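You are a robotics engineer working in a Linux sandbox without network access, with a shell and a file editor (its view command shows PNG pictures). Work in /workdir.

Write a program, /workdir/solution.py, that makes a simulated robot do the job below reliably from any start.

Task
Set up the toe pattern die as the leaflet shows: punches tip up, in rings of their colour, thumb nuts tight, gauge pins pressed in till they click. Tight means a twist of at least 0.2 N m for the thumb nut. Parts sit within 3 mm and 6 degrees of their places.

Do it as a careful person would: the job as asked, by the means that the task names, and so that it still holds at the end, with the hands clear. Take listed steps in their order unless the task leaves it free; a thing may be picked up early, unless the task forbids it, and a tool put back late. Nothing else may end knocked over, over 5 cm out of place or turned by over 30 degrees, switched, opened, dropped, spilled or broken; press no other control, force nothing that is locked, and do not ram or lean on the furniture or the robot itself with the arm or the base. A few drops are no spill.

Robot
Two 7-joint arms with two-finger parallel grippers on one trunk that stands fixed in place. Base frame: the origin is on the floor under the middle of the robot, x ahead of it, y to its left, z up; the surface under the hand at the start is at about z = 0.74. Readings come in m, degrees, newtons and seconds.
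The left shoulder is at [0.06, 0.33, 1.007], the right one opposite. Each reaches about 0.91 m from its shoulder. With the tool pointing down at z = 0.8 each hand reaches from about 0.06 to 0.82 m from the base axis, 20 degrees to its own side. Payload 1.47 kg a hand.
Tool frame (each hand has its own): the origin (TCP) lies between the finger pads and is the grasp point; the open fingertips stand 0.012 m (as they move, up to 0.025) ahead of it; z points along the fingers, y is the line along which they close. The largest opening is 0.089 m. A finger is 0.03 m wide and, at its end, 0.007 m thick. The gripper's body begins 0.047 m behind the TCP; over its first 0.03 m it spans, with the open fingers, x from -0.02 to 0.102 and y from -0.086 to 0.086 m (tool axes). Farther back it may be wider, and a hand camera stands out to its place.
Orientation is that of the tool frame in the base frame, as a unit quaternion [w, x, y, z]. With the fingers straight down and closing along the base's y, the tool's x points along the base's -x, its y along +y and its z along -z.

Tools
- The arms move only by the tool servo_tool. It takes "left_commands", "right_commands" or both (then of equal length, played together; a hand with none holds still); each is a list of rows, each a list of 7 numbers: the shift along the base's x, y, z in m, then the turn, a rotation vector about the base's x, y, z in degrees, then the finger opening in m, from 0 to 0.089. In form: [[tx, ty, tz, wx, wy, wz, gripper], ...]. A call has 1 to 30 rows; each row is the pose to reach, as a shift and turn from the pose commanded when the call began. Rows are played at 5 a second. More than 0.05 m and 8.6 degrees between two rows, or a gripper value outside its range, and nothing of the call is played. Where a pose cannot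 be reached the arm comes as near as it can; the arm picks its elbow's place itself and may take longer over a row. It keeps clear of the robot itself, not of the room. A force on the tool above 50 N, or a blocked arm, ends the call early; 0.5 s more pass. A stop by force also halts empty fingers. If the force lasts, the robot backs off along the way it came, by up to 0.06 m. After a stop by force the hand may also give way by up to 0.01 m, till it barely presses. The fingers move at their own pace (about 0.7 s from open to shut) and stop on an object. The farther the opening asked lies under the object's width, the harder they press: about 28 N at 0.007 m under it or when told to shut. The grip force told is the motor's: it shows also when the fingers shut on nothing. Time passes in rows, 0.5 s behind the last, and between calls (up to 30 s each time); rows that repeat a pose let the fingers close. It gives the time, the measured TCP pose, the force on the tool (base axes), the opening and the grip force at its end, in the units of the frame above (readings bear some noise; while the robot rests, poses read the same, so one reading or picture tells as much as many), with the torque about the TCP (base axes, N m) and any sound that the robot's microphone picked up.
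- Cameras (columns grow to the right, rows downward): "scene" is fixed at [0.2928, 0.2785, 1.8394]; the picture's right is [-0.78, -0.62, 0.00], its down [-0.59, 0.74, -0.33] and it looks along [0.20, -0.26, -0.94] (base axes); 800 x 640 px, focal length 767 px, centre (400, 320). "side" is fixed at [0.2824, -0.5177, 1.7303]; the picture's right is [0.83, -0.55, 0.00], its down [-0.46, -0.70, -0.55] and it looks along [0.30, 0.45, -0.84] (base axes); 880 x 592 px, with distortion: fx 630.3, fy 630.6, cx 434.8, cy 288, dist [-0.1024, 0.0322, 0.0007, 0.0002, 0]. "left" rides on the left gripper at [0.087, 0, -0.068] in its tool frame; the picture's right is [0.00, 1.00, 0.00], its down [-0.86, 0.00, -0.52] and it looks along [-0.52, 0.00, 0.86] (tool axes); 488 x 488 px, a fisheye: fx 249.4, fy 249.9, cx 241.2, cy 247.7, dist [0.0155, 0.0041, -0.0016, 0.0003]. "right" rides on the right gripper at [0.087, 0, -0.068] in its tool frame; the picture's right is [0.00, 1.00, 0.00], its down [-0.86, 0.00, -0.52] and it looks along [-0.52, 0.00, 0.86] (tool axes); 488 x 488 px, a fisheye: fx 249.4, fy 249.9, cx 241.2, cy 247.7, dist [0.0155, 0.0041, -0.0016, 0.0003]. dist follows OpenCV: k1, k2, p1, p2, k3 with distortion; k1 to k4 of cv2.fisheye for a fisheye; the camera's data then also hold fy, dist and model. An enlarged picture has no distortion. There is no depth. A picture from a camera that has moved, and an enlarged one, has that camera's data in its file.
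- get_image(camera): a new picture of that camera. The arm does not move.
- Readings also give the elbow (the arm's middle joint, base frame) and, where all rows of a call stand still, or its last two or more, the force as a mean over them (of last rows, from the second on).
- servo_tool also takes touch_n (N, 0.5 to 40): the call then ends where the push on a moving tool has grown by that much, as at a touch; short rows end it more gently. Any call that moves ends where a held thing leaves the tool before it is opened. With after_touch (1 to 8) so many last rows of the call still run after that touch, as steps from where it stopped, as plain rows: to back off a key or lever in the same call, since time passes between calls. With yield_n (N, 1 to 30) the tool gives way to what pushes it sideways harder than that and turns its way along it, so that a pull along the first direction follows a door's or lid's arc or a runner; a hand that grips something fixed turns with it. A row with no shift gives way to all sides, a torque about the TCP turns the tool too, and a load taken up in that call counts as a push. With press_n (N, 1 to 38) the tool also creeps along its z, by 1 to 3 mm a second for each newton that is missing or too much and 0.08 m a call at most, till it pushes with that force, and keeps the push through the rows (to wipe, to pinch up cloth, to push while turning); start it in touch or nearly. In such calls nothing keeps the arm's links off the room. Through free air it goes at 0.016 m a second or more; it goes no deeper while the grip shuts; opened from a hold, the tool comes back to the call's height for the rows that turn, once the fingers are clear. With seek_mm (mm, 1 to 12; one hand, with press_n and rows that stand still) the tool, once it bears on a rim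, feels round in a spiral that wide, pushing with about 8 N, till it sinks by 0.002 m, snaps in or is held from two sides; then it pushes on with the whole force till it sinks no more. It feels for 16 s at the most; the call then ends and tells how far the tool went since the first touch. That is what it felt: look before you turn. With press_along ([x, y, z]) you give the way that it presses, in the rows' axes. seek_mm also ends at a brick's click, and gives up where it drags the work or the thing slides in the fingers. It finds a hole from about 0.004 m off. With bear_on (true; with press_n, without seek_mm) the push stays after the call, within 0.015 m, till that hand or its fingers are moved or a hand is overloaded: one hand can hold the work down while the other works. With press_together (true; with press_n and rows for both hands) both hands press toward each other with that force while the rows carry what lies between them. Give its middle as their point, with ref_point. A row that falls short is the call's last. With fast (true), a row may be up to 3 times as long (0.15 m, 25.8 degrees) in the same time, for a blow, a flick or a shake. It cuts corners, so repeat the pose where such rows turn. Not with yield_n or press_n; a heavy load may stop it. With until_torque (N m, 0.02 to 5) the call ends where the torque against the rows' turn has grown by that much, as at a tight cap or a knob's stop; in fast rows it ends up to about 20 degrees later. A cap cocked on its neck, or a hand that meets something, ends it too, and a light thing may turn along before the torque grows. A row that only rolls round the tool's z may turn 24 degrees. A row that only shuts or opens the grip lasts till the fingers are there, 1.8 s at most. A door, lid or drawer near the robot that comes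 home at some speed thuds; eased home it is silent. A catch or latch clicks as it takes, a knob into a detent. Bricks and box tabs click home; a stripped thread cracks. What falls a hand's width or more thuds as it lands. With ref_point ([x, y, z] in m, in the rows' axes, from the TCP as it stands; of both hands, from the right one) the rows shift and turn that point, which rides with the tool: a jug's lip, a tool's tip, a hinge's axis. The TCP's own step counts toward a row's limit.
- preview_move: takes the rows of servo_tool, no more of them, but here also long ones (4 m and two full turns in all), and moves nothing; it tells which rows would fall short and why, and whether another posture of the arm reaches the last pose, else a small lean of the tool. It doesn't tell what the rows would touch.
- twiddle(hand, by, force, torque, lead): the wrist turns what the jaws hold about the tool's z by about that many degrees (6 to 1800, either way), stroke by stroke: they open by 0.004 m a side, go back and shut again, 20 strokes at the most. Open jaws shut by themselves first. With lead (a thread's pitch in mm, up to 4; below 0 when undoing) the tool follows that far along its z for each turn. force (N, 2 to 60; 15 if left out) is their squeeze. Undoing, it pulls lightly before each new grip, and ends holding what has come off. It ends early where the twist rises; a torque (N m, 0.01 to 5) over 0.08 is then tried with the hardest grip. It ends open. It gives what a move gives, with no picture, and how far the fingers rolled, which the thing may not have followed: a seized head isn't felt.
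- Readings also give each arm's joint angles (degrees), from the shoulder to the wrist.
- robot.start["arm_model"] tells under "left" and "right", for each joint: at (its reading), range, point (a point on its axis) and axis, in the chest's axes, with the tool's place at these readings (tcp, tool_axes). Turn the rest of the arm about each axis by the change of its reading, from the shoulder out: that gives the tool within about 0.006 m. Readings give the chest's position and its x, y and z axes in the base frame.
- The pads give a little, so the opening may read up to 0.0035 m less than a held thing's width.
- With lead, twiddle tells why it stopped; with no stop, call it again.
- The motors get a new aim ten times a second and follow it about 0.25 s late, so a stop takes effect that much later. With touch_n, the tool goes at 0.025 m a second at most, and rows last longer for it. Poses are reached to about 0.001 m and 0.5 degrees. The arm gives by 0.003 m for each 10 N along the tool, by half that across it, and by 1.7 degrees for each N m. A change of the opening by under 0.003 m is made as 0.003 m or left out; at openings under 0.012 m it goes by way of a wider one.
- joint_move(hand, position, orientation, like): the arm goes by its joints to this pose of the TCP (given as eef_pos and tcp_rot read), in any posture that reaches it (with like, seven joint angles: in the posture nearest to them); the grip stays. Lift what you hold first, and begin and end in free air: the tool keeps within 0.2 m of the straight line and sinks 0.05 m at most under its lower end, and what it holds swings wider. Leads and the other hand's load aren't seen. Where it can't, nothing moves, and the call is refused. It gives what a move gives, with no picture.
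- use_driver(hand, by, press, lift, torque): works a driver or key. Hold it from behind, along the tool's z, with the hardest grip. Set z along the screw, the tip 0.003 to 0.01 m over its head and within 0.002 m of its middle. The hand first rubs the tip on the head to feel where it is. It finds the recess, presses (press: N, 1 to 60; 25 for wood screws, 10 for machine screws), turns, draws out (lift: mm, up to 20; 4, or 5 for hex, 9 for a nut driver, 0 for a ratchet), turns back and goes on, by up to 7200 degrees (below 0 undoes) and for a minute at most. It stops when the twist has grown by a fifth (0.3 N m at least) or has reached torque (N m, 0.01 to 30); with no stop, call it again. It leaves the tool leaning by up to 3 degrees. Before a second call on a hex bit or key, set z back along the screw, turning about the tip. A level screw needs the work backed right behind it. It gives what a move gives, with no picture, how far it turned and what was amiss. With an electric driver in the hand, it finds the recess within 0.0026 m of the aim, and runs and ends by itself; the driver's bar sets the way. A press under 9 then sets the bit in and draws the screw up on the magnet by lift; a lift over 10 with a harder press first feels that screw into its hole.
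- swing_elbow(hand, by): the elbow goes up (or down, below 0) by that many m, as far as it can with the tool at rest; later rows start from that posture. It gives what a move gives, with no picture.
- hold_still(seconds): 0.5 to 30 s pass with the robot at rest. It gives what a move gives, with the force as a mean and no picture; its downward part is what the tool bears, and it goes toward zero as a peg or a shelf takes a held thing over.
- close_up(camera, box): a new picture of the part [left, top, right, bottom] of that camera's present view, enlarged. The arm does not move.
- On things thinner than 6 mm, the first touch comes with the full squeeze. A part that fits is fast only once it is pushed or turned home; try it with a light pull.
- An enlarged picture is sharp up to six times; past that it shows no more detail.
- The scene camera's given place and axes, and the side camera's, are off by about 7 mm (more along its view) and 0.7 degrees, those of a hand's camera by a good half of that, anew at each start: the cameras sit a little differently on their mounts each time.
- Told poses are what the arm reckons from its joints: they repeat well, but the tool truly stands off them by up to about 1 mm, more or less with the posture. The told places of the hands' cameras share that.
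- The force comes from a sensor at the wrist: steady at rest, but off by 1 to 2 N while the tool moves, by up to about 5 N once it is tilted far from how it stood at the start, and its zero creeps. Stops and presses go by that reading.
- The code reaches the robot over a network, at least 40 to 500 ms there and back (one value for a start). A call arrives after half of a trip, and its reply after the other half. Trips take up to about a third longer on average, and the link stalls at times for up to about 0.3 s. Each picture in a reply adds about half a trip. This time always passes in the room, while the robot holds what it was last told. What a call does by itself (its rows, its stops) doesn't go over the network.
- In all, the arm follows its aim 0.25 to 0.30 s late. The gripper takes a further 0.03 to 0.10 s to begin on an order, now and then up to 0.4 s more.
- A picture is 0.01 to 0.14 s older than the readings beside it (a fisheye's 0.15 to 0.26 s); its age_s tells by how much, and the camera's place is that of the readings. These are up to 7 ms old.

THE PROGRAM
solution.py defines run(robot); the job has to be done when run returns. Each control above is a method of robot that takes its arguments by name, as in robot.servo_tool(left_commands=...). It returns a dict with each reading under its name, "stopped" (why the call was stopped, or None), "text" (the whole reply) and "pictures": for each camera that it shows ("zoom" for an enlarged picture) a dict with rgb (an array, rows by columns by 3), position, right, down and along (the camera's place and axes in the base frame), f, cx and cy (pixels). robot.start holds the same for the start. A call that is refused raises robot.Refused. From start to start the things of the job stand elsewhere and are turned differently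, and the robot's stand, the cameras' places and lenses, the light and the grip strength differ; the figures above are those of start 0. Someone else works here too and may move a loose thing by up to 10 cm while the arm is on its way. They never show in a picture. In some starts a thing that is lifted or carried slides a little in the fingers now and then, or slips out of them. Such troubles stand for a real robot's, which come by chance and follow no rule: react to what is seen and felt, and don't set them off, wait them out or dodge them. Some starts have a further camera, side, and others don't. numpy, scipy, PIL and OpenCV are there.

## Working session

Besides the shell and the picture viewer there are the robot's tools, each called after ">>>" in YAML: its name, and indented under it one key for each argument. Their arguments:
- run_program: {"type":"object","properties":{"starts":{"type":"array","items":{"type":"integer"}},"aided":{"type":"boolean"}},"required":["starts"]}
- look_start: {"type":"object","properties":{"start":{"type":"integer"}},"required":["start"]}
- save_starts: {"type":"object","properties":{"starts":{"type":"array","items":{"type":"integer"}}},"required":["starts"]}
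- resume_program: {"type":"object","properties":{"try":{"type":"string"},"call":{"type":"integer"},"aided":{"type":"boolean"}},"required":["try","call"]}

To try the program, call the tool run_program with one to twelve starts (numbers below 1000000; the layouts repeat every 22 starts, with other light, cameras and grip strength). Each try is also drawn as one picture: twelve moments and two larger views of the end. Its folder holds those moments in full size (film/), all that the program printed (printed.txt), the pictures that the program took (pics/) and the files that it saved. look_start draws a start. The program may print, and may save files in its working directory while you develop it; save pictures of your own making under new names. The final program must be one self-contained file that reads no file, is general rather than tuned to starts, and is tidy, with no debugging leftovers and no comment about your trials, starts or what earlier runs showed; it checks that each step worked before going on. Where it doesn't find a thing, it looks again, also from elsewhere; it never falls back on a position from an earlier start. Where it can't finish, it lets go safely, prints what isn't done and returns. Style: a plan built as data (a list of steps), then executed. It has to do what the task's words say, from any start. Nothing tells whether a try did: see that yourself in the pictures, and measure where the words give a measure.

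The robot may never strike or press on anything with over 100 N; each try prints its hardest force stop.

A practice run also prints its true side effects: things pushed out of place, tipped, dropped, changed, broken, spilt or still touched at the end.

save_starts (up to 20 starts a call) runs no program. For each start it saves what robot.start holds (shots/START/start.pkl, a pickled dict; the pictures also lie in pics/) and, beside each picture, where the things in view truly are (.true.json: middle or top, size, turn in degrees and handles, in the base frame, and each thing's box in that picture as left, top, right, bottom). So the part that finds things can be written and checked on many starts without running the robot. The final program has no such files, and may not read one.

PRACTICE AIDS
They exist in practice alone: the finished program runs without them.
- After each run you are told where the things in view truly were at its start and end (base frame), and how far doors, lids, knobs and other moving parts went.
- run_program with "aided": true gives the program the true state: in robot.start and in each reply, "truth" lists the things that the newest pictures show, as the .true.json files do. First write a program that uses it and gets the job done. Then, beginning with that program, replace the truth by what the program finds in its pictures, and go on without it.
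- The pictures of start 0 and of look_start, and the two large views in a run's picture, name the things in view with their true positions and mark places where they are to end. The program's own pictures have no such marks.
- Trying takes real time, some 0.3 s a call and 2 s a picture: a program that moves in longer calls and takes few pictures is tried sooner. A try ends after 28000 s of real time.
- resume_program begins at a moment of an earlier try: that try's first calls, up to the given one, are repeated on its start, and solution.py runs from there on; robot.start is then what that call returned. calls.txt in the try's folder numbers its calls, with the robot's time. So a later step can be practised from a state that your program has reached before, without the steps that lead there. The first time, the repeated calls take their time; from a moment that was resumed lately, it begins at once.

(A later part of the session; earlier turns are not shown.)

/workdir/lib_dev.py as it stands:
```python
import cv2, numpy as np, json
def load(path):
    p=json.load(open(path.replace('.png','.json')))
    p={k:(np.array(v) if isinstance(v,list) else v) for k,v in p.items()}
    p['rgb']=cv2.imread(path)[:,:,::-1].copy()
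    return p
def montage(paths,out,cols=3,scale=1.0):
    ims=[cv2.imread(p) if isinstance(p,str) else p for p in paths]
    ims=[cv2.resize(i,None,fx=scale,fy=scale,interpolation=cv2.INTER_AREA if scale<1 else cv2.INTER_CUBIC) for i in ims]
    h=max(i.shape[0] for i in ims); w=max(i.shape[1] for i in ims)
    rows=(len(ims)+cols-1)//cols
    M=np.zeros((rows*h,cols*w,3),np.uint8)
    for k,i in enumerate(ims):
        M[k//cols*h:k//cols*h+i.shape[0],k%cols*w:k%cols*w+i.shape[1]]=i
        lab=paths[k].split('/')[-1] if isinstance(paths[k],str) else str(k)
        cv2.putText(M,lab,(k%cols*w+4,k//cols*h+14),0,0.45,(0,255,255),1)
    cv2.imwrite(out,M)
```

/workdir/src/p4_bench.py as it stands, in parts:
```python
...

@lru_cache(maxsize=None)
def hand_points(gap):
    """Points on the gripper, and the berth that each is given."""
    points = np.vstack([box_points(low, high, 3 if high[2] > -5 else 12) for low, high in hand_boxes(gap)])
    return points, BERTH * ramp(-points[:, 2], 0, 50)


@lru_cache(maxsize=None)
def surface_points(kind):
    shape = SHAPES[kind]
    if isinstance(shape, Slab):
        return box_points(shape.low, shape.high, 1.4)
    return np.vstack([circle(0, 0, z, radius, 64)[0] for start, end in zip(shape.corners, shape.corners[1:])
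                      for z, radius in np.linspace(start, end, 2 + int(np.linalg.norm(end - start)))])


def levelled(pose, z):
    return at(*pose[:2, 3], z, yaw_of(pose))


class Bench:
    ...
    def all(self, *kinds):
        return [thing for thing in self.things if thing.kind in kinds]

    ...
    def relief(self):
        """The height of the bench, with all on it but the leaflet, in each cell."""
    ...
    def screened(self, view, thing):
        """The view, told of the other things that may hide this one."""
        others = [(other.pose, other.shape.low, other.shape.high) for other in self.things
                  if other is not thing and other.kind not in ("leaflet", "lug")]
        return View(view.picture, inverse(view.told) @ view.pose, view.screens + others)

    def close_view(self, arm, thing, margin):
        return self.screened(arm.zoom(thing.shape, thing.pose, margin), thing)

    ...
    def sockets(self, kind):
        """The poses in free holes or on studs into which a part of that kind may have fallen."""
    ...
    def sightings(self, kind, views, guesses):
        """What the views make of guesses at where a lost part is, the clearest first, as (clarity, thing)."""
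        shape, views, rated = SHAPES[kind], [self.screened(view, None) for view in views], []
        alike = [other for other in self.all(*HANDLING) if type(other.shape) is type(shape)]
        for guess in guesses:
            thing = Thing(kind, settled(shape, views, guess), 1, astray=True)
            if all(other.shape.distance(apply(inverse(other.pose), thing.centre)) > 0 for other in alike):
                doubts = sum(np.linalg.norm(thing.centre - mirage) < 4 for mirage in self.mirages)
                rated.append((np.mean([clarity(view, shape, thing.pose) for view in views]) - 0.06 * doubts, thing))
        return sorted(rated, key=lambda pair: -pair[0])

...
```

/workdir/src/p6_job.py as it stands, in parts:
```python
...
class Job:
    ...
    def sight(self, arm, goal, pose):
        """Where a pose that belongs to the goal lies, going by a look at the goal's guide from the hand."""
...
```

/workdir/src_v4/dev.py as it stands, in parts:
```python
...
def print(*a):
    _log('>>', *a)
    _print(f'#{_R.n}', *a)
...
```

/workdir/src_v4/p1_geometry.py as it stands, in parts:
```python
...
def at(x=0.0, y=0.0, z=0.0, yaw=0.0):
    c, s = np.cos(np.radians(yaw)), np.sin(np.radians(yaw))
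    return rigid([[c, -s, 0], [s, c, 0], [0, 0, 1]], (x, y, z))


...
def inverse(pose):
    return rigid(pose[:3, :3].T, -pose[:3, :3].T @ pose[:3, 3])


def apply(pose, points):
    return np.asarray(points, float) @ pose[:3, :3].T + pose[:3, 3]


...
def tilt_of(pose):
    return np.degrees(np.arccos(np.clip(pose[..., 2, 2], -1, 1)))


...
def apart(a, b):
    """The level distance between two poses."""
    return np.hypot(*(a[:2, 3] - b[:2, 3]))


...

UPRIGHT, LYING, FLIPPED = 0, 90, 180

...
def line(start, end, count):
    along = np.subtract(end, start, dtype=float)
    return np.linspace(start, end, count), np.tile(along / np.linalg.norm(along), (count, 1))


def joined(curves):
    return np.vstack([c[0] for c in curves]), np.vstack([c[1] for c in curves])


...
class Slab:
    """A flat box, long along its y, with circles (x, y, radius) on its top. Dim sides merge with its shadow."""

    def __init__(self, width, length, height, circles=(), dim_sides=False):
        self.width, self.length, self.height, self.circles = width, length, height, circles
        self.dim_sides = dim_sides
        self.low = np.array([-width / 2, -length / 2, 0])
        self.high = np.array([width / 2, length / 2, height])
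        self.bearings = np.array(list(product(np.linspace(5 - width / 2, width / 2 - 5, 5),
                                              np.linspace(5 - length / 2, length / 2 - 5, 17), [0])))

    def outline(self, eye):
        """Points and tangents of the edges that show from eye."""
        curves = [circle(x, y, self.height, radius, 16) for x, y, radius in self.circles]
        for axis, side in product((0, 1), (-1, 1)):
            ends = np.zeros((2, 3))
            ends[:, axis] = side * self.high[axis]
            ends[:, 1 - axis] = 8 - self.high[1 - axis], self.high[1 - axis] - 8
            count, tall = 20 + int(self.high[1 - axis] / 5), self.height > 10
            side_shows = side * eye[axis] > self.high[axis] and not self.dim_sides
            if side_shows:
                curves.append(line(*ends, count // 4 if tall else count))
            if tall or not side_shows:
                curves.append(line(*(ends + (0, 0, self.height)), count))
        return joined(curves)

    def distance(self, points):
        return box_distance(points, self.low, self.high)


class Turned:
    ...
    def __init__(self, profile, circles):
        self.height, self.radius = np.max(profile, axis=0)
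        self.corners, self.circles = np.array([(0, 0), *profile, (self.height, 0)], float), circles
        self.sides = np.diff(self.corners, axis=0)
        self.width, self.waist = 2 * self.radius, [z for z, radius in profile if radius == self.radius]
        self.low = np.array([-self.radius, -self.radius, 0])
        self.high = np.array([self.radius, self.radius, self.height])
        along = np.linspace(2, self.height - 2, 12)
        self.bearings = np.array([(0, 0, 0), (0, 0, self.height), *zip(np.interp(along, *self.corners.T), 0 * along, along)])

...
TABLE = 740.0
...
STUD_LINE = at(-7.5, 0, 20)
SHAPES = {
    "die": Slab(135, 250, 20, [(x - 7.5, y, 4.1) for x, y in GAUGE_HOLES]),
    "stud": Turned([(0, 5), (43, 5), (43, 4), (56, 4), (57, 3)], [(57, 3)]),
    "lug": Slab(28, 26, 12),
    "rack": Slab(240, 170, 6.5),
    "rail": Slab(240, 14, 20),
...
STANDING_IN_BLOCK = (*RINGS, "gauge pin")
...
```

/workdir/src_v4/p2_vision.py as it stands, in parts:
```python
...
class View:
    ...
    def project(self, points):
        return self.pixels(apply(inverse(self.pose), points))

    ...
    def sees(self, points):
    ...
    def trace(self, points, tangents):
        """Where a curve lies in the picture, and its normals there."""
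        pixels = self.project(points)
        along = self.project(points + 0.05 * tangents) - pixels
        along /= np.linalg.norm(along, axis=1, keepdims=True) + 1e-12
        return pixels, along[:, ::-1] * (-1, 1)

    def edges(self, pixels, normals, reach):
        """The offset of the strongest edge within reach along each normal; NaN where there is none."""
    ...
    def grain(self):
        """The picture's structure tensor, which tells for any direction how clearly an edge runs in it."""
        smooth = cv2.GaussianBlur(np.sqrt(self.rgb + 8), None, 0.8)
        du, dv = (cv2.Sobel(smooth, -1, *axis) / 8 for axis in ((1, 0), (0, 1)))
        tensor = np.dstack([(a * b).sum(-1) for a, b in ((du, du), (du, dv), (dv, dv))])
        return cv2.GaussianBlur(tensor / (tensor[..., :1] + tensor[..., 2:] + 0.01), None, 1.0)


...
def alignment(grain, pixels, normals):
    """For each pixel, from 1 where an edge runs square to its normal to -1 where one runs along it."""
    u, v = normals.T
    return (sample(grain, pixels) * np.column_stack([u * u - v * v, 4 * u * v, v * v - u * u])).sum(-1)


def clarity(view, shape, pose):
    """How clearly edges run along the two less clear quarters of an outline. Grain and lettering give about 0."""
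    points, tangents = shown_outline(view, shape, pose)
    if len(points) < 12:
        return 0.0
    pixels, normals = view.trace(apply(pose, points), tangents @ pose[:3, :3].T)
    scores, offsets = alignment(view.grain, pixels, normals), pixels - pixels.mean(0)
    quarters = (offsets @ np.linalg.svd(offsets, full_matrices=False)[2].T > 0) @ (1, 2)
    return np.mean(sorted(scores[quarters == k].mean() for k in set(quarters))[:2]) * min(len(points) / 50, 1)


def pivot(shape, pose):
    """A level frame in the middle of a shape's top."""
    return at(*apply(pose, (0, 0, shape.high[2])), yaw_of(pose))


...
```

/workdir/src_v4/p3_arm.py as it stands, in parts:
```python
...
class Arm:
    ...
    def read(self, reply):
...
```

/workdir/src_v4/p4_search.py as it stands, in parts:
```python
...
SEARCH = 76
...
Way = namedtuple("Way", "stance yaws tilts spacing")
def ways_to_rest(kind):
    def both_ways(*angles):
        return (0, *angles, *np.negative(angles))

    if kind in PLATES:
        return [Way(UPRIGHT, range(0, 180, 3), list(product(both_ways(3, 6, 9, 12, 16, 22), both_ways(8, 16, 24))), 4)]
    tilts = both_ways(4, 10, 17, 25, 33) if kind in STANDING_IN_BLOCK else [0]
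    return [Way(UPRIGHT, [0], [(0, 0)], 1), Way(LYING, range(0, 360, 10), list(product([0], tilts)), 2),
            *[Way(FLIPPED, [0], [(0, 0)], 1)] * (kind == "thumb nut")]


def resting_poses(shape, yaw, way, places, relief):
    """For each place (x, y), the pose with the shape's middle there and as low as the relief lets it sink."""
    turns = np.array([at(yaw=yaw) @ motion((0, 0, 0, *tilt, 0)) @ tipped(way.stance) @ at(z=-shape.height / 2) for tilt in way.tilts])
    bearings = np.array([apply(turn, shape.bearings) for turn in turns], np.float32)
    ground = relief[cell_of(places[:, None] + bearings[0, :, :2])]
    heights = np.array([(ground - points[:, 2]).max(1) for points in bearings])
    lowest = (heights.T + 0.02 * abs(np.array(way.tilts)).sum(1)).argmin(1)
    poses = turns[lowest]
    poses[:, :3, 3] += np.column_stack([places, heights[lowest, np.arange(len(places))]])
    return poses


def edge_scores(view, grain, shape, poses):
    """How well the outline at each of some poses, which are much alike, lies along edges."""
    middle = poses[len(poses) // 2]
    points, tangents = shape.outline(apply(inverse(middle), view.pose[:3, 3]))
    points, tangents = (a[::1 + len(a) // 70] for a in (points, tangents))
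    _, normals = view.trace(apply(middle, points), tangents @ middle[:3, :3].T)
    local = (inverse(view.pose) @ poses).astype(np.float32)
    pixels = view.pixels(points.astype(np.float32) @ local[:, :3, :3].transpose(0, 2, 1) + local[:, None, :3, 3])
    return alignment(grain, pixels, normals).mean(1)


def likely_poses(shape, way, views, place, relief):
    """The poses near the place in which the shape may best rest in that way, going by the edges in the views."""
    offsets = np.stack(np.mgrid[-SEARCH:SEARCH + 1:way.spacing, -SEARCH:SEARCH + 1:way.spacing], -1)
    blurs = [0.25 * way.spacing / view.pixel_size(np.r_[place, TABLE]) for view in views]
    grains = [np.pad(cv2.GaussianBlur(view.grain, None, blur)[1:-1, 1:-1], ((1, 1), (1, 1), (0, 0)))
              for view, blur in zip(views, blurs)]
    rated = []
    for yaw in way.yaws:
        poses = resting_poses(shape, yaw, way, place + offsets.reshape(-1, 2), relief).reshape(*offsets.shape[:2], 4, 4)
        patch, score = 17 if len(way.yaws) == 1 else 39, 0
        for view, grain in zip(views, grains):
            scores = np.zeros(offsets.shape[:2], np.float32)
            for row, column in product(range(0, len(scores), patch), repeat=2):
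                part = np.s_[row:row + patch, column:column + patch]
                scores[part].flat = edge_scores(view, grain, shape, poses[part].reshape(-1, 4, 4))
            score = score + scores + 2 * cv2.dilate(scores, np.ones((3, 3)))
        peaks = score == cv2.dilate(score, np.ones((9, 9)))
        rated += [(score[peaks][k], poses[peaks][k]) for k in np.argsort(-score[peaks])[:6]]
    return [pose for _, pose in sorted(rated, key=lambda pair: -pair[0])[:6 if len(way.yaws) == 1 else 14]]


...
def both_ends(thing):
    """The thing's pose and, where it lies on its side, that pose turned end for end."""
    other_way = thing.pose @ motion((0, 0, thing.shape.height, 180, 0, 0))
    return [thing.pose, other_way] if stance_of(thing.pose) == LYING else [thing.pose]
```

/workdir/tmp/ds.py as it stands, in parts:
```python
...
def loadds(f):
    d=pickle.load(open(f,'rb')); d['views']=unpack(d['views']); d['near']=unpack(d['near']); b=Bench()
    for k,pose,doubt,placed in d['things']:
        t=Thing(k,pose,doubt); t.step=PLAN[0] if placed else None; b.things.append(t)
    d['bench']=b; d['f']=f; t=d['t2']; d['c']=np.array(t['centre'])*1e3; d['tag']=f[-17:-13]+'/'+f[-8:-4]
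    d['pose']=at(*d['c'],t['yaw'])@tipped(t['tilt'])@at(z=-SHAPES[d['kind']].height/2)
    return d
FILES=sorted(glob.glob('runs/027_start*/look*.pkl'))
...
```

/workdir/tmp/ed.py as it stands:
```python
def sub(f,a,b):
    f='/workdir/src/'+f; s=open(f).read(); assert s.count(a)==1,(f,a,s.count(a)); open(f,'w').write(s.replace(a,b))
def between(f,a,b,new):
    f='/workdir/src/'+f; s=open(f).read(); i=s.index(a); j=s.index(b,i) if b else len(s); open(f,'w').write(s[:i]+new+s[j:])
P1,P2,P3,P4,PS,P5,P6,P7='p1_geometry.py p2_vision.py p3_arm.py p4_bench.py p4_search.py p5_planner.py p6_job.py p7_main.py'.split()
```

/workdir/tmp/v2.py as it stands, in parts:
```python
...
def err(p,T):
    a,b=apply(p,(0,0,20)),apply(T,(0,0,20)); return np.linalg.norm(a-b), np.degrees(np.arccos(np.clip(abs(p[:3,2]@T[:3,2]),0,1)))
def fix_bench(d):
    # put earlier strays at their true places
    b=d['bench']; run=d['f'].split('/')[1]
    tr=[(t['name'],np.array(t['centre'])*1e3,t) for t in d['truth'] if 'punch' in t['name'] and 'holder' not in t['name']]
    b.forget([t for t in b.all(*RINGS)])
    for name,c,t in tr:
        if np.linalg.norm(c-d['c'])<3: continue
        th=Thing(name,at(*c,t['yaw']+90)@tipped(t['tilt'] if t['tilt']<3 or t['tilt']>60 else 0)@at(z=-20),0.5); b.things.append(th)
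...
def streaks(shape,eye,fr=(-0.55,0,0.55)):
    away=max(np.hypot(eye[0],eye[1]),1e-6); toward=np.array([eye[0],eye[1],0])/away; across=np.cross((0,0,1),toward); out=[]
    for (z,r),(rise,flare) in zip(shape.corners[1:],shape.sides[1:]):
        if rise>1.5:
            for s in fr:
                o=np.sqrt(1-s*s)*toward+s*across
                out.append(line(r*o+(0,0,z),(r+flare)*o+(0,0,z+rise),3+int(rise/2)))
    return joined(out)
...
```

View /workdir/tmp/m.png

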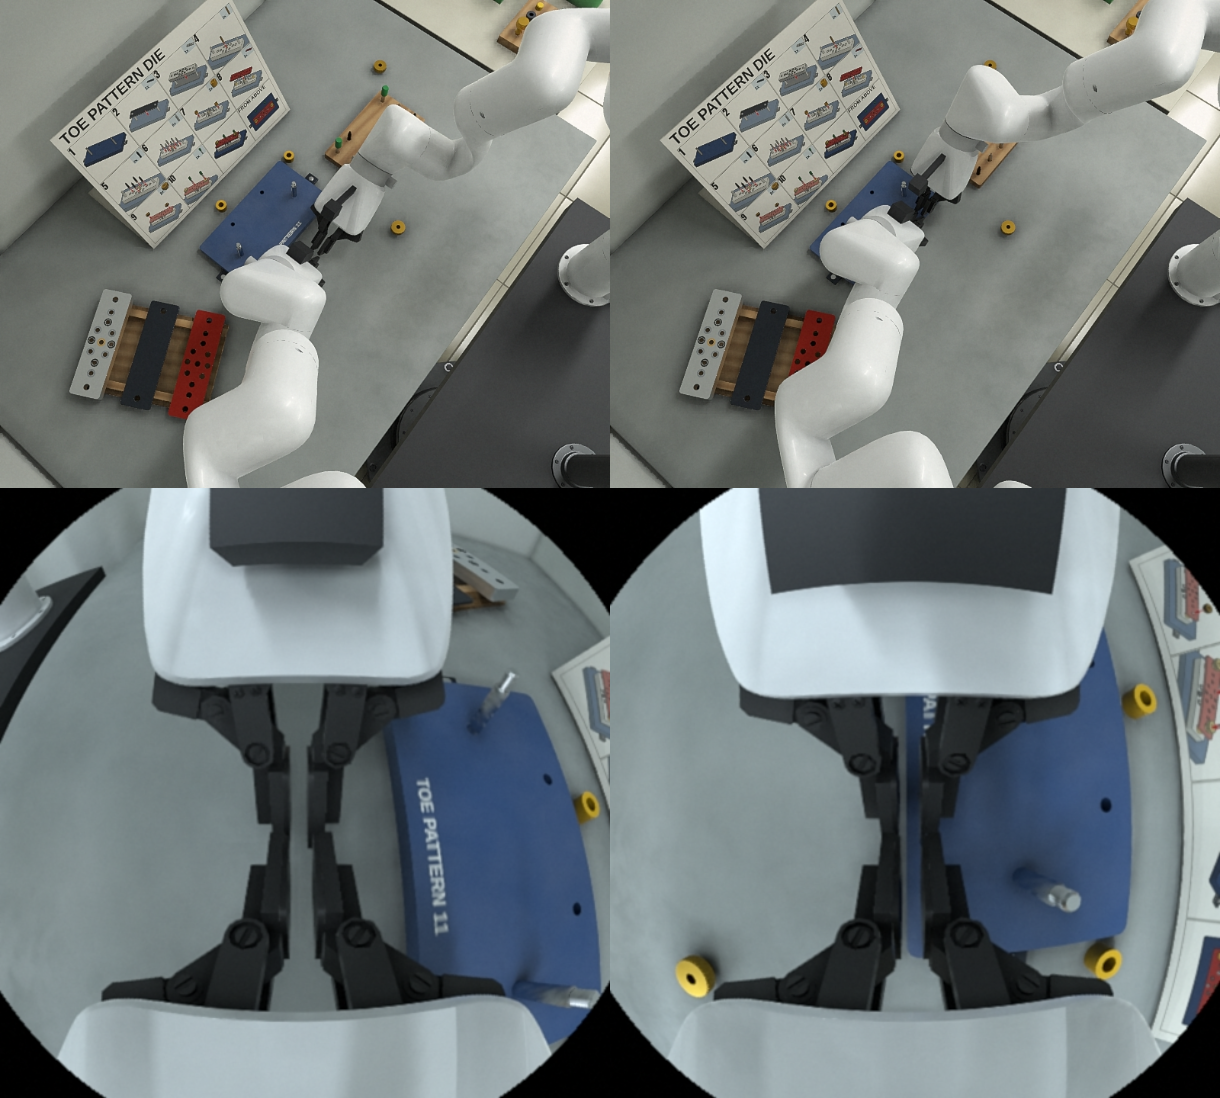

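```bash
cd /workdir; cat tmp/ed.py; cat tmp/base_find.py; python3 - <<'EOF'
import pickle,numpy as np
R=pickle.load(open('tmp/v2.pkl','rb'))
def sc(F,w):
    v=[]
    for f in F:
        v.append(w(f))
    return np.mean(v)
forms={'cl':lambda f:f['cl'],
'mean3':lambda f:(f['in0']+f['in1']+f['side'])/3,
'min':lambda f:min(f['in0'],f['in1'],f['side']),
'mean3-e':lambda f:(f['in0']+f['in1']+f['side'])/3-0.5*max(0,f['e0'],f['e1']),
'mean3+ends':lambda f:(f['in0']+f['in1']+f['side']+f['foot']*.5+f['tip']*.5)/4,
'all':lambda f:(f['in0']+f['in1']+f['side']+f['foot']*.5+f['tip']*.5)/4-0.25*(f['e0']+f['e1']),
}
for m in (0,1):
  for n,w in forms.items():
    T=[];Fa=[];rk=[]
    for r in R:
        c=[x for x in r if 'F' in x and x['lying']]
        t=[sc(x['F'][m],w) for x in c if x['e'][0]<6 and x['e'][1]<12]; f=[sc(x['F'][m],w) for x in c if x['e'][0]>15]
        if t: T.append(max(t)); rk.append(sum(np.array(f)>max(t)))
        if f: Fa.append(max(f))
    print(m,n,len(T),'true',np.percentile(T,[0,10,50]).round(2),'falsemax',np.percentile(Fa,[50,90,100]).round(2),'ranks',rk)
EOF
```

```text
def sub(f,a,b):
    f='/workdir/src/'+f; s=open(f).read(); assert s.count(a)==1,(f,a,s.count(a)); open(f,'w').write(s.replace(a,b))
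def between(f,a,b,new):
    f='/workdir/src/'+f; s=open(f).read(); i=s.index(a); j=s.index(b,i) if b else len(s); open(f,'w').write(s[:i]+new+s[j:])
P1,P2,P3,P4,PS,P5,P6,P7='p1_geometry.py p2_vision.py p3_arm.py p4_bench.py p4_search.py p5_planner.py p6_job.py p7_main.py'.split()
exec(open('tmp/ds.py').read())
import time
from multiprocessing import Pool
L=pickle.load(open('tmp/labels2.pkl','rb'))
def err(p,T):
    a,b=apply(p,(0,0,20)),apply(T,(0,0,20)); return np.linalg.norm(a-b), np.degrees(np.arccos(np.clip(abs(p[:3,2]@T[:3,2]),0,1)))
def one(f):
    d=loadds(f); b=d['bench']; T=L[f]; kind=d['kind']; t0=time.time(); place=d['place']
    if abs(d['c'][:2]-place).max()>SEARCH: return f"{d['tag']} {kind[:2]} far"
    relief=b.relief()
    guesses=[pose for way in ways_to_rest(kind) for pose in likely_poses(SHAPES[kind],way,d['views'],place,relief)]+[p for p in b.sockets(kind) if apart(p,at(*place))<SEARCH]
    S=b.sightings(kind,d['views'],guesses)
    good=[(s,t) for s,t in S if err(t.pose,T)[0]<6 and err(t.pose,T)[1]<20]; bad=[s for s,t in S if err(t.pose,T)[0]>12]
    out=f"{d['tag']} {kind[:2]} t{d['t2']['tilt']:3d} false {max(bad,default=0):.2f} "
    if good:
        s,t=good[0]; n=b.sightings(kind,d['near'],both_ends(t))
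        out+=f"true {s:.2f} near {n[0][0]:.2f} err {err(n[0][1].pose,T)[0]:.1f} {err(n[0][1].pose,T)[1]:.0f}" if n else 'near none'
    return out
if __name__=='__main__':
    with Pool(2) as p:
        R=p.map(one,FILES)
    R=sorted(R,key=lambda r:(r[10:12],r[13:17]))
    for a,b in zip(R[::2],R[1::2]+['']): print(a.ljust(64),b)
0 cl 30 true [0.1  0.27 0.36] falsemax [0.25 0.41 0.51] ranks [np.int64(1), np.int64(0), np.int64(0), np.int64(0), np.int64(2), np.int64(7), np.int64(0), np.int64(0), np.int64(0), np.int64(0), np.int64(1), np.int64(0), np.int64(2), np.int64(2), np.int64(0), np.int64(0), np.int64(0), np.int64(0), np.int64(0), np.int64(0), np.int64(0), np.int64(6), np.int64(0), np.int64(0), np.int64(0), np.int64(1), np.int64(0), np.int64(0), np.int64(0), np.int64(14)]
0 mean3 30 true [0.51 0.66 0.76] falsemax [0.71 0.86 0.91] ranks [np.int64(0), np.int64(1), np.int64(0), np.int64(0), np.int64(5), np.int64(1), np.int64(2), np.int64(3), np.int64(0), np.int64(0), np.int64(0), np.int64(0), np.int64(1), np.int64(1), np.int64(0), np.int64(1), np.int64(1), np.int64(0), np.int64(1), np.int64(0), np.int64(0), np.int64(5), np.int64(1), np.int64(1), np.int64(2), np.int64(0), np.int64(2), np.int64(2), np.int64(0), np.int64(10)]
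0 min 30 true [0.37 0.54 0.68] falsemax [0.61 0.78 0.89] ranks [np.int64(0), np.int64(1), np.int64(0), np.int64(0), np.int64(3), np.int64(2), np.int64(2), np.int64(3), np.int64(0), np.int64(0), np.int64(0), np.int64(0), np.int64(0), np.int64(0), np.int64(0), np.int64(1), np.int64(1), np.int64(0), np.int64(1), np.int64(0), np.int64(0), np.int64(6), np.int64(1), np.int64(1), np.int64(0), np.int64(0), np.int64(2), np.int64(2), np.int64(1), np.int64(10)]
0 mean3-e 30 true [0.4 0.5 0.7] falsemax [0.49 0.77 0.83] ranks [np.int64(0), np.int64(0), np.int64(0), np.int64(0), np.int64(11), np.int64(2), np.int64(1), np.int64(0), np.int64(0), np.int64(0), np.int64(0), np.int64(0), np.int64(3), np.int64(0), np.int64(0), np.int64(0), np.int64(0), np.int64(0), np.int64(1), np.int64(0), np.int64(0), np.int64(2), np.int64(0), np.int64(0), np.int64(0), np.int64(1), np.int64(3), np.int64(0), np.int64(0), np.int64(10)]
0 mean3+ends 30 true [0.46 0.55 0.64] falsemax [0.52 0.68 0.72] ranks [np.int64(0), np.int64(0), np.int64(0), np.int64(0), np.int64(4), np.int64(4), np.int64(2), np.int64(1), np.int64(0), np.int64(0), np.int64(0), np.int64(0), np.int64(2), np.int64(1), np.int64(0), np.int64(0), np.int64(0), np.int64(0), np.int64(1), np.int64(0), np.int64(0), np.int64(4), np.int64(0), np.int64(1), np.int64(0), np.int64(0), np.int64(2), np.int64(0), np.int64(1), np.int64(6)]
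0 all 30 true [0.45 0.49 0.65] falsemax [0.49 0.67 0.73] ranks [np.int64(0), np.int64(0), np.int64(0), np.int64(0), np.int64(10), np.int64(8), np.int64(1), np.int64(0), np.int64(0), np.int64(0), np.int64(0), np.int64(0), np.int64(3), np.int64(0), np.int64(0), np.int64(0), np.int64(0), np.int64(0), np.int64(3), np.int64(0), np.int64(0), np.int64(4), np.int64(0), np.int64(0), np.int64(0), np.int64(2), np.int64(3), np.int64(0), np.int64(0), np.int64(9)]
1 cl 30 true [-0.04  0.15  0.34] falsemax [0.11 0.23 0.46] ranks [np.int64(1), np.int64(0), np.int64(0), np.int64(0), np.int64(0), np.int64(6), np.int64(0), np.int64(0), np.int64(0), np.int64(0), np.int64(0), np.int64(0), np.int64(0), np.int64(0), np.int64(0), np.int64(0), np.int64(0), np.int64(0), np.int64(0), np.int64(0), np.int64(0), np.int64(8), np.int64(0), np.int64(0), np.int64(0), np.int64(0), np.int64(0), np.int64(0), np.int64(0), np.int64(12)]
1 mean3 30 true [0.43 0.58 0.72] falsemax [0.4  0.65 0.86] ranks [np.int64(0), np.int64(0), np.int64(0), np.int64(0), np.int64(0), np.int64(3), np.int64(0), np.int64(0), np.int64(0), np.int64(0), np.int64(0), np.int64(0), np.int64(0), np.int64(0), np.int64(0), np.int64(0), np.int64(0), np.int64(0), np.int64(0), np.int64(0), np.int64(0), np.int64(8), np.int64(0), np.int64(0), np.int64(0), np.int64(0), np.int64(0), np.int64(0), np.int64(0), np.int64(2)]
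1 min 30 true [0.14 0.45 0.65] falsemax [0.29 0.55 0.78] ranks [np.int64(0), np.int64(1), np.int64(0), np.int64(0), np.int64(0), np.int64(2), np.int64(0), np.int64(0), np.int64(0), np.int64(0), np.int64(0), np.int64(0), np.int64(0), np.int64(0), np.int64(0), np.int64(0), np.int64(0), np.int64(0), np.int64(0), np.int64(0), np.int64(0), np.int64(8), np.int64(0), np.int64(0), np.int64(0), np.int64(0), np.int64(0), np.int64(0), np.int64(0), np.int64(4)]
1 mean3-e 30 true [0.3  0.51 0.67] falsemax [0.28 0.46 0.71] ranks [np.int64(0), np.int64(0), np.int64(0), np.int64(0), np.int64(0), np.int64(2), np.int64(0), np.int64(0), np.int64(0), np.int64(0), np.int64(0), np.int64(0), np.int64(0), np.int64(0), np.int64(0), np.int64(0), np.int64(0), np.int64(0), np.int64(0), np.int64(0), np.int64(0), np.int64(2), np.int64(0), np.int64(0), np.int64(0), np.int64(0), np.int64(0), np.int64(0), np.int64(0), np.int64(2)]
1 mean3+ends 30 true [0.36 0.5  0.61] falsemax [0.33 0.46 0.72] ranks [np.int64(0), np.int64(0), np.int64(0), np.int64(0), np.int64(0), np.int64(3), np.int64(0), np.int64(0), np.int64(0), np.int64(0), np.int64(0), np.int64(0), np.int64(0), np.int64(0), np.int64(0), np.int64(0), np.int64(0), np.int64(0), np.int64(0), np.int64(0), np.int64(0), np.int64(7), np.int64(0), np.int64(0), np.int64(0), np.int64(0), np.int64(0), np.int64(0), np.int64(0), np.int64(1)]
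1 all 30 true [0.31 0.49 0.6 ] falsemax [0.28 0.4  0.65] ranks [np.int64(0), np.int64(0), np.int64(0), np.int64(0), np.int64(0), np.int64(3), np.int64(0), np.int64(0), np.int64(0), np.int64(0), np.int64(0), np.int64(0), np.int64(0), np.int64(0), np.int64(0), np.int64(0), np.int64(0), np.int64(0), np.int64(0), np.int64(0), np.int64(0), np.int64(5), np.int64(0), np.int64(0), np.int64(0), np.int64(0), np.int64(0), np.int64(0), np.int64(0), np.int64(2)]
```

```bash
cd /workdir; export OMP_NUM_THREADS=1; python3 - <<'EOF'
exec(open('tmp/ds.py').read())
L=pickle.load(open('tmp/labels2.pkl','rb'))
out=[]
for f in FILES:
    d=pickle.load(open(f,'rb')); T=L[f]; c=apply(T,(0,0,20)); die=[p for k,p,_,_ in d['things'] if k=='die'][0]; blk=[p for k,p,_,_ in d['things'] if k=='block'][0]
    ld=apply(inverse(die@STUD_LINE),c); lb=apply(inverse(blk),c)
    where='die(%d,%d)'%tuple(ld[:2]) if (abs(ld[:2])<(95,160)).all() else 'blk(%d,%d)'%tuple(lb[:2]) if (abs(lb[:2])<(80,120)).all() else 'table'
    out.append(f"{f[-17:-13]}/{f[-8:-4]} {d['kind'][:2]} t{tilt_of(T):3.0f} z{c[2]-740:3.0f} {where} d{np.linalg.norm(c[:2]-d['place']):.0f}")
out.sort(key=lambda s:s[13:17])
for k in range(0,len(out),3): print('  '.join(s.ljust(46) for s in out[k:k+3]))
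EOF
```

```text
2012/0111 me t  0 z 62 die(-8,-15) d3           2012/0161 sm t  0 z 20 blk(37,115) d2           2012/0208 sm t  0 z 38 blk(-13,39) d4         
2012/0232 sm t  0 z 62 die(-8,-45) d1           2013/0140 me t  0 z 20 table d2                 2013/0187 sm t  0 z 20 table d3               
2014/0112 me t  0 z 38 blk(-52,50) d1           2014/0232 sm t  0 z 20 table d3                 2015/0135 sm t  0 z 40 die(-49,-12) d4        
2016/0116 me t  0 z 40 die(-28,-108) d3         2016/0141 sm t  0 z 20 die(-67,-109) d1         2016/0190 la t  0 z 20 die(-54,-130) d1       
2016/0239 sm t  0 z 20 die(-19,-157) d3         2017/0161 sm t  0 z 38 blk(-6,17) d5            2017/0210 sm t  0 z 40 die(-48,-87) d2        
2017/0328 sm t  0 z 40 die(-43,-73) d4          2018/0114 me t  0 z 62 die(-4,-41) d1           2019/0109 me t  0 z 40 die(-32,-110) d1       
2019/0155 sm t  0 z 25 blk(-39,38) d1           2019/0203 sm t  0 z 62 die(-18,-90) d2          2019/0227 sm t  0 z 20 die(-21,-153) d1       
2015/0111 me t 21 z 57 die(15,7) d6             2013/0260 sm t 27 z 61 die(9,-74) d8            2015/0262 me t 61 z 13 die(-77,-114) d10      
2013/0350 sm t 74 z  9 blk(-43,118) d7          2012/0137 sm t 90 z 24 die(-43,-8) d36          2012/0185 la t 90 z  4 table d32              
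2012/0276 me t 90 z  4 table d194               2012/0300 sm t 90 z 22 blk(9,-38) d18           2013/0163 sm t 90 z 22 blk(-53,29) d16        
2013/0211 la t 90 z  4 table d14                2013/0236 sm t 90 z 22 blk(-1,-14) d19          2013/0303 me t 90 z  4 blk(-20,112) d31       
2013/0327 sm t 90 z  4 table d28                2014/0136 sm t 90 z  4 die(-77,-116) d17        2014/0160 sm t 90 z  4 table d15              
2014/0183 la t 90 z 22 blk(9,83) d17            2014/0208 sm t 90 z 22 blk(-23,41) d17          2014/0277 me t 90 z 22 blk(-2,-14) d19        
2014/0301 sm t 90 z  4 die(-92,8) d61           2014/0325 sm t 90 z  4 die(-84,-70) d53         2015/0159 sm t 90 z  4 table d63              
2015/0185 la t 90 z  4 table d60                2015/0213 sm t 90 z 24 die(-38,-39) d18         2015/0290 sm t 90 z  4 die(-90,-38) d26       
2015/0312 sm t 90 z 22 blk(40,-42) d21          2016/0165 sm t 90 z  4 die(-67,-144) d21        2016/0214 sm t 90 z  4 table d17              
2016/0281 me t 90 z  4 table d28                2016/0306 sm t 90 z  4 die(-77,-89) d29         2016/0330 sm t 90 z  4 table d20              
2017/0112 me t 90 z  4 die(-64,-117) d19        2017/0137 sm t 90 z 24 die(-46,-102) d10        2017/0185 la t 90 z 46 die(4,-46) d27         
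2017/0234 sm t 90 z 24 die(-49,-47) d47         2017/0279 me t 90 z 46 die(-9,-78) d20          2017/0303 sm t 90 z 22 blk(56,83) d18         
2018/0138 sm t 90 z  4 table d18                2018/0161 sm t 90 z 22 blk(-12,88) d23          2018/0186 la t 90 z  4 die(-77,-106) d20      
2018/0210 sm t 90 z 46 die(11,23) d16           2018/0235 sm t 90 z  4 blk(46,107) d25          2018/0281 me t 90 z  4 die(-93,-73) d21       
2018/0305 sm t 90 z 24 die(-42,-92) d22         2018/0329 sm t 90 z  4 die(-87,-123) d22        2019/0134 sm t 90 z  4 table d91              
2019/0179 la t 90 z  4 die(-40,-145) d21        2019/0271 me t 90 z 22 blk(-6,16) d20           2019/0296 sm t 90 z  4 blk(8,118) d15         
2019/0320 sm t107 z  8 die(21,-133) d34       
```

```bash
cd /workdir; export OMP_NUM_THREADS=1; python3 - <<'EOF'
exec(open('/workdir/tmp/ed.py').read())
sub(P1,'''    def distance(self, points):
        away, z = np.hypot''','''    def streaks(self, eye):
        """Points and tangents of lines along the side that faces eye, as the light mirrored in it draws them."""
        curves = []
        for turn in np.arctan2(eye[1], eye[0]) + np.array([-0.6, 0, 0.6]):
            out = np.array([np.cos(turn), np.sin(turn), 0])
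            curves += [line(radius * out + (0, 0, z), (radius + flare) * out + (0, 0, z + rise), 3 + int(rise / 2))
                       for (z, radius), (rise, flare) in zip(self.corners, self.sides) if rise > 1.5]
        return joined(curves)

    def distance(self, points):
        away, z = np.hypot''')
sub(P1,'''        self.width, self.waist = 2 * self.radius,''','''        self.slender = self.height > 4 * self.radius
        self.width, self.waist = 2 * self.radius,''')
sub(P1,'''Dim sides merge with its shadow."""
''','''Dim sides merge with its shadow."""

    slender = False
''')
between(P2,'def clarity(','def pivot(','''def alignments(view, pose, points, tangents):
    """The pixels and alignments of those points of a curve, given in the frame of the pose, that are in sight."""
    seen = view.sees(apply(pose, points))
    if seen.sum() < 12:
        return None, np.zeros(1)
    pixels, normals = view.trace(apply(pose, points[seen]), tangents[seen] @ pose[:3, :3].T)
    return pixels, alignment(view.grain, pixels, normals)


def clarity(view, shape, pose, curve):
    """How clearly edges run along the two less clear quarters of a curve. Grain and lettering give about 0."""
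    pixels, scores = alignments(view, pose, *curve)
    if pixels is None:
        return 0.0
    offsets = pixels - pixels.mean(0)
    quarters = (offsets @ np.linalg.svd(offsets, full_matrices=False)[2].T > 0) @ (1, 2)
    return np.mean(sorted(scores[quarters == k].mean() for k in set(quarters))[:2]) * min(len(pixels) / 50, 1)


def likeness(view, shape, pose, parts=False):
    """How much the picture looks like the shape at that pose. A slender part is also known by streaks that end with it."""
    eye = apply(inverse(pose), view.pose[:3, 3])
    outline = clarity(view, shape, pose, shape.outline(eye))
    if not shape.slender:
        return outline
    points, tangents = shape.streaks(eye)
    short = points[:, 2] < 11
    beyond = [alignments(view, pose, points[short] + (0, 0, z), tangents[short])[1].mean() for z in (-15, shape.height + 3)]
    if parts: return outline, clarity(view, shape, pose, (points, tangents)), max(0, *beyond)
    return (outline + clarity(view, shape, pose, (points, tangents))) / 2 - max(0, *beyond) / 4


''')
sub(PS,'''    tilts = both_ways(4, 10, 17, 25, 33) if kind in STANDING_IN_BLOCK else [0]
    return [Way(UPRIGHT, [0], [(0, 0)], 1), Way(LYING, range(0, 360, 10), list(product([0], tilts)), 2),
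            *[Way(FLIPPED, [0], [(0, 0)], 1)] * (kind == "thumb nut")]
''','''    tilts = both_ways(4, 10, 17, 25, 33) if kind in STANDING_IN_BLOCK else [0]
    return [Way(UPRIGHT, [0], [(0, 0)], 1), Way(LYING, range(0, 360, 10), list(product([0], tilts)), 2),
            *[Way(LEANING, range(0, 360, 24), [(0, 0)], 2)] * (kind in STANDING_IN_BLOCK),
            *[Way(FLIPPED, [0], [(0, 0)], 1)] * (kind == "thumb nut")]
''')
sub(P1,'UPRIGHT, LYING, FLIPPED = 0, 90, 180','UPRIGHT, LEANING, LYING, FLIPPED = 0, 23, 90, 180')
sub(PS,'''    bearings = np.array([apply(turn, shape.bearings) for turn in turns], np.float32)
''','''    bearings = np.array([apply(turn, shape.bearings[:1 if way.stance == LEANING else None]) for turn in turns], np.float32)
''')
sub(PS,'''    points, tangents = shape.outline(apply(inverse(middle), view.pose[:3, 3]))
    points, tangents = (a[::1 + len(a) // 70] for a in (points, tangents))
''','''    eye = apply(inverse(middle), view.pose[:3, 3])
    curves = [shape.outline(eye), shape.streaks(eye)] if shape.slender else [shape.outline(eye)]
    points, tangents = (a[::1 + len(a) // 70] for a in joined(curves))
''')
sub(PS,"[:6 if len(way.yaws) == 1 else 14]]","[:14 if way.stance == LYING or len(way.tilts) > 1 else 6]]")
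sub(P4,'''def levelled(pose, z):''','''@lru_cache(maxsize=None)
def edge_points(kind):
    """The points of a thing that may show as edges."""
    shape, points = SHAPES[kind], surface_points(kind)
    return points[((points == shape.low) | (points == shape.high)).sum(1) > 1] if isinstance(shape, Slab) else points


def levelled(pose, z):''')
sub(P4,'''    def close_view(self, arm, thing, margin):''','''    def hushed(self, view, thing=None):
        """The screened view, with the edges of the other things taken out of its grain."""
        view = self.screened(view, thing)
        points = np.vstack([apply(other.pose, edge_points(other.kind)) for other in self.things
                            if other is not thing and other.kind != "leaflet"])
        free = np.ones(view.rgb.shape[:2], np.uint8)
        free[tuple(np.round(view.project(points[view.sees(points)])).astype(int).T[::-1])] = 0
        view.grain[cv2.distanceTransform(free, cv2.DIST_L2, 3) < 1.4 * view.picture["f"] / (view.pose[2, 3] - TABLE) * view.pose[2, 2] ** 2] = 0
        return view

    def close_view(self, arm, thing, margin):''')
sub(P4,'''        shape, views, rated = SHAPES[kind], [self.screened(view, None) for view in views], []''','''        shape, rated = SHAPES[kind], []''')
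sub(P4,"np.mean([clarity(view, shape, thing.pose) for view in views])","np.mean([likeness(view, shape, thing.pose) for view in views])")
EOF
cat > tmp/v3.py <<'EOF'
exec(open('tmp/v2.py').read().split('def box_edges')[0])
def one(f):
    d=loadds(f); fix_bench(d); b=d['bench']; T=L[f]; kind=d['kind']; place=d['place']; sh=SHAPES[kind]
    if abs(d['c'][:2]-place).max()>SEARCH: return None
    t0=time.time(); relief=b.relief(); views=[b.hushed(v) for v in d['views']]; near=[b.hushed(v) for v in d['near']]
    guesses=[pose for way in ways_to_rest(kind) for pose in likely_poses(sh,way,views,place,relief)]+[p for p in b.sockets(kind) if apart(p,at(*place))<SEARCH]
    S=b.sightings(kind,views,guesses); out=[]; t1=time.time()-t0
    for s,t in S:
        out.append(dict(s=s,pose=t.pose,e=err(t.pose,T),F=np.mean([likeness(v,sh,t.pose,True) for v in views],0)))
    good=[(s,t) for s,t in S if err(t.pose,T)[0]<7 and err(t.pose,T)[1]<28]; bad=[(s,t) for s,t in S if err(t.pose,T)[0]>14]
    txt=f"{d['tag']} {kind[:2]} t{tilt_of(T):3.0f} false {bad[0][0] if bad else 0:.2f}/{tilt_of(bad[0][1].pose) if bad else 0:3.0f} "; N=None
    if good:
        s,t=good[0]; n=b.sightings(kind,near,both_ends(t))
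        txt+=f"true {s:.2f} near {n[0][0]:.2f} e {err(n[0][1].pose,T)[0]:.1f} {err(n[0][1].pose,T)[1]:.0f}" if n else 'near none'
        if n: N=dict(pose=n[0][1].pose,F=np.mean([likeness(v,sh,n[0][1].pose,True) for v in near],0))
    return dict(f=f,tag=d['tag'],kind=kind,T=T,c=out,txt=txt,N=N,time=t1)
if __name__=='__main__':
    with Pool(2) as p: R=[r for r in p.map(one,FILES) if r]
    pickle.dump(R,open('tmp/v3.pkl','wb'))
    X=sorted([r['txt'] for r in R],key=lambda r:(r[10:12],r[13:17]))
    for a,b in zip(X[::2],X[1::2]+['']): print(a.ljust(66),b)
    print(np.mean([r['time'] for r in R]))
EOF
time python3 tmp/v3.py
```

```text
2016/0190 la t  0 false 0.17/ 90 true 0.22 near 0.34 e 1.2 0       2012/0185 la t 90 false 0.21/ 23 true 0.58 near 0.65 e 1.3 0
2013/0211 la t 90 false 0.28/  0 true 0.48 near 0.32 e 4.2 18      2014/0183 la t 90 false 0.20/123 true 0.45 near 0.48 e 1.5 1
2015/0185 la t 90 false 0.23/ 27 true 0.69 near 0.56 e 1.3 0       2017/0185 la t 90 false 0.17/ 25 true 0.54 near 0.48 e 2.1 0
2018/0186 la t 90 false 0.36/  0 true 0.66 near 0.63 e 0.9 0       2019/0179 la t 90 false 0.11/ 21 true 0.69 near 0.58 e 1.9 0
2012/0111 me t  0 false 0.12/ 90 true 0.41 near 0.25 e 0.7 0       2013/0140 me t  0 false 0.11/ 90 true 0.48 near 0.41 e 1.0 0
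2014/0112 me t  0 false 0.12/ 90 true 0.34 near 0.47 e 1.3 0       2016/0116 me t  0 false 0.11/ 90 true 0.39 near 0.29 e 1.0 0
2018/0114 me t  0 false 0.17/ 90 true 0.46 near 0.38 e 1.0 0       2019/0109 me t  0 false 0.11/ 90 true 0.39 near 0.22 e 1.9 0
2015/0111 me t 21 false 0.11/ 90 true 0.22 near 0.07 e 2.8 1       2015/0262 me t 61 false 0.17/ 90 true 0.50 near 0.39 e 1.9 3
2013/0303 me t 90 false 0.50/ 90 true 0.44 near 0.38 e 1.6 0       2014/0277 me t 90 false 0.16/112 true 0.58 near 0.40 e 1.3 0
2016/0281 me t 90 false 0.16/ 90 true 0.51 near 0.37 e 1.1 0       2017/0112 me t 90 false 0.18/  0 true 0.54 near 0.48 e 2.0 1
2017/0279 me t 90 false 0.36/ 90 true 0.36 near 0.26 e 2.2 0       2018/0281 me t 90 false 0.34/  0 true 0.61 near 0.49 e 1.2 1
2019/0271 me t 90 false 0.15/ 25 true 0.61 near 0.36 e 2.1 1       2012/0161 sm t  0 false 0.29/ 90 true 0.18 near 0.22 e 1.5 0
2012/0208 sm t  0 false 0.18/ 90 true 0.23 near 0.31 e 1.4 0       2012/0232 sm t  0 false 0.21/ 90 true 0.38 near 0.27 e 0.9 0
2013/0187 sm t  0 false 0.14/ 90 true 0.14 near 0.27 e 1.5 0       2014/0232 sm t  0 false 0.15/ 90 true 0.21 near 0.29 e 1.0 0
2015/0135 sm t  0 false 0.07/ 55 true 0.21 near 0.27 e 1.0 0       2016/0141 sm t  0 false 0.17/ 90 true 0.21 near 0.25 e 1.1 0
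2016/0239 sm t  0 false 0.15/ 90 true 0.09 near 0.29 e 0.4 0       2017/0161 sm t  0 false 0.11/ 90 true 0.21 near 0.21 e 1.8 0
2017/0210 sm t  0 false 0.28/ 90 true 0.15 near 0.13 e 2.0 0       2017/0328 sm t  0 false 0.11/ 90 true 0.10 near 0.21 e 2.1 0
2019/0155 sm t  0 false 0.17/ 90 true 0.03 near 0.20 e 1.7 0       2019/0203 sm t  0 false 0.17/120 true 0.23 near 0.13 e 1.3 0
2019/0227 sm t  0 false 0.19/ 90 true 0.05 near 0.19 e 2.2 0       2013/0260 sm t 27 false 0.15/ 90 true 0.08 near 0.16 e 1.9 13
2013/0350 sm t 74 false 0.42/ 90 true 0.18 near 0.19 e 2.6 13      2012/0137 sm t 90 false 0.06/ 90 true 0.23 near 0.44 e 0.4 1
2012/0300 sm t 90 false 0.13/  0 true 0.45 near 0.49 e 1.4 0       2013/0163 sm t 90 false 0.18/ 16 true 0.38 near 0.47 e 1.0 0
2013/0236 sm t 90 false 0.15/ 21 true 0.51 near 0.46 e 1.6 0       2013/0327 sm t 90 false 0.17/ 90 true 0.45 near 0.33 e 2.3 2
2014/0136 sm t 90 false 0.23/  0 true 0.33 near 0.31 e 1.4 1       2014/0160 sm t 90 false 0.15/ 21 true 0.52 near 0.34 e 2.4 0
2014/0208 sm t 90 false 0.13/ 24 true 0.47 near 0.50 e 0.9 0       2014/0301 sm t 90 false 0.05/ 24 true 0.51 near 0.33 e 2.7 2
2014/0325 sm t 90 false 0.11/ 22 true 0.45 near 0.34 e 3.0 7       2015/0159 sm t 90 false 0.16/  0 true 0.52 near 0.29 e 4.6 0
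2015/0213 sm t 90 false 0.22/ 99 true 0.41 near 0.34 e 1.7 2       2015/0290 sm t 90 false 0.22/ 90 true 0.39 near 0.39 e 0.7 0
2015/0312 sm t 90 false 0.22/123 true 0.53 near 0.45 e 1.2 1       2016/0165 sm t 90 false 0.18/ 23 true 0.34 near 0.39 e 1.0 0
2016/0214 sm t 90 false 0.30/ 90 true 0.41 near 0.41 e 1.6 4       2016/0306 sm t 90 false 0.32/  0 true 0.48 near 0.45 e 0.6 0
2016/0330 sm t 90 false 0.19/121 true 0.38 near 0.32 e 2.0 0       2017/0137 sm t 90 false 0.07/ 24 true 0.44 near 0.33 e 2.1 1
2017/0234 sm t 90 false 0.04/ 22 true 0.50 near 0.41 e 1.7 1       2017/0303 sm t 90 false 0.45/ 90 true 0.28 near 0.20 e 2.0 2
2018/0138 sm t 90 false 0.18/ 90 true 0.45 near 0.43 e 2.1 3       2018/0161 sm t 90 false 0.17/  0 true 0.45 near 0.41 e 2.1 3
2018/0210 sm t 90 false 0.14/ 90 true 0.34 near 0.46 e 1.2 0       2018/0235 sm t 90 false 0.14/  0 true 0.44 near 0.36 e 1.8 3
2018/0305 sm t 90 false 0.21/121 true 0.49 near 0.57 e 1.3 0       2018/0329 sm t 90 false 0.19/ 90 true 0.46 near 0.37 e 1.9 3
2019/0296 sm t 90 false 0.25/112 true 0.21 near 0.23 e 5.5 22      2019/0320 sm t107 false 0.24/105 true 0.31 near 0.27 e 1.5 11
9.604180809329538
real	6m7.025s
user	11m49.354s
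sys	0m3.436s
```

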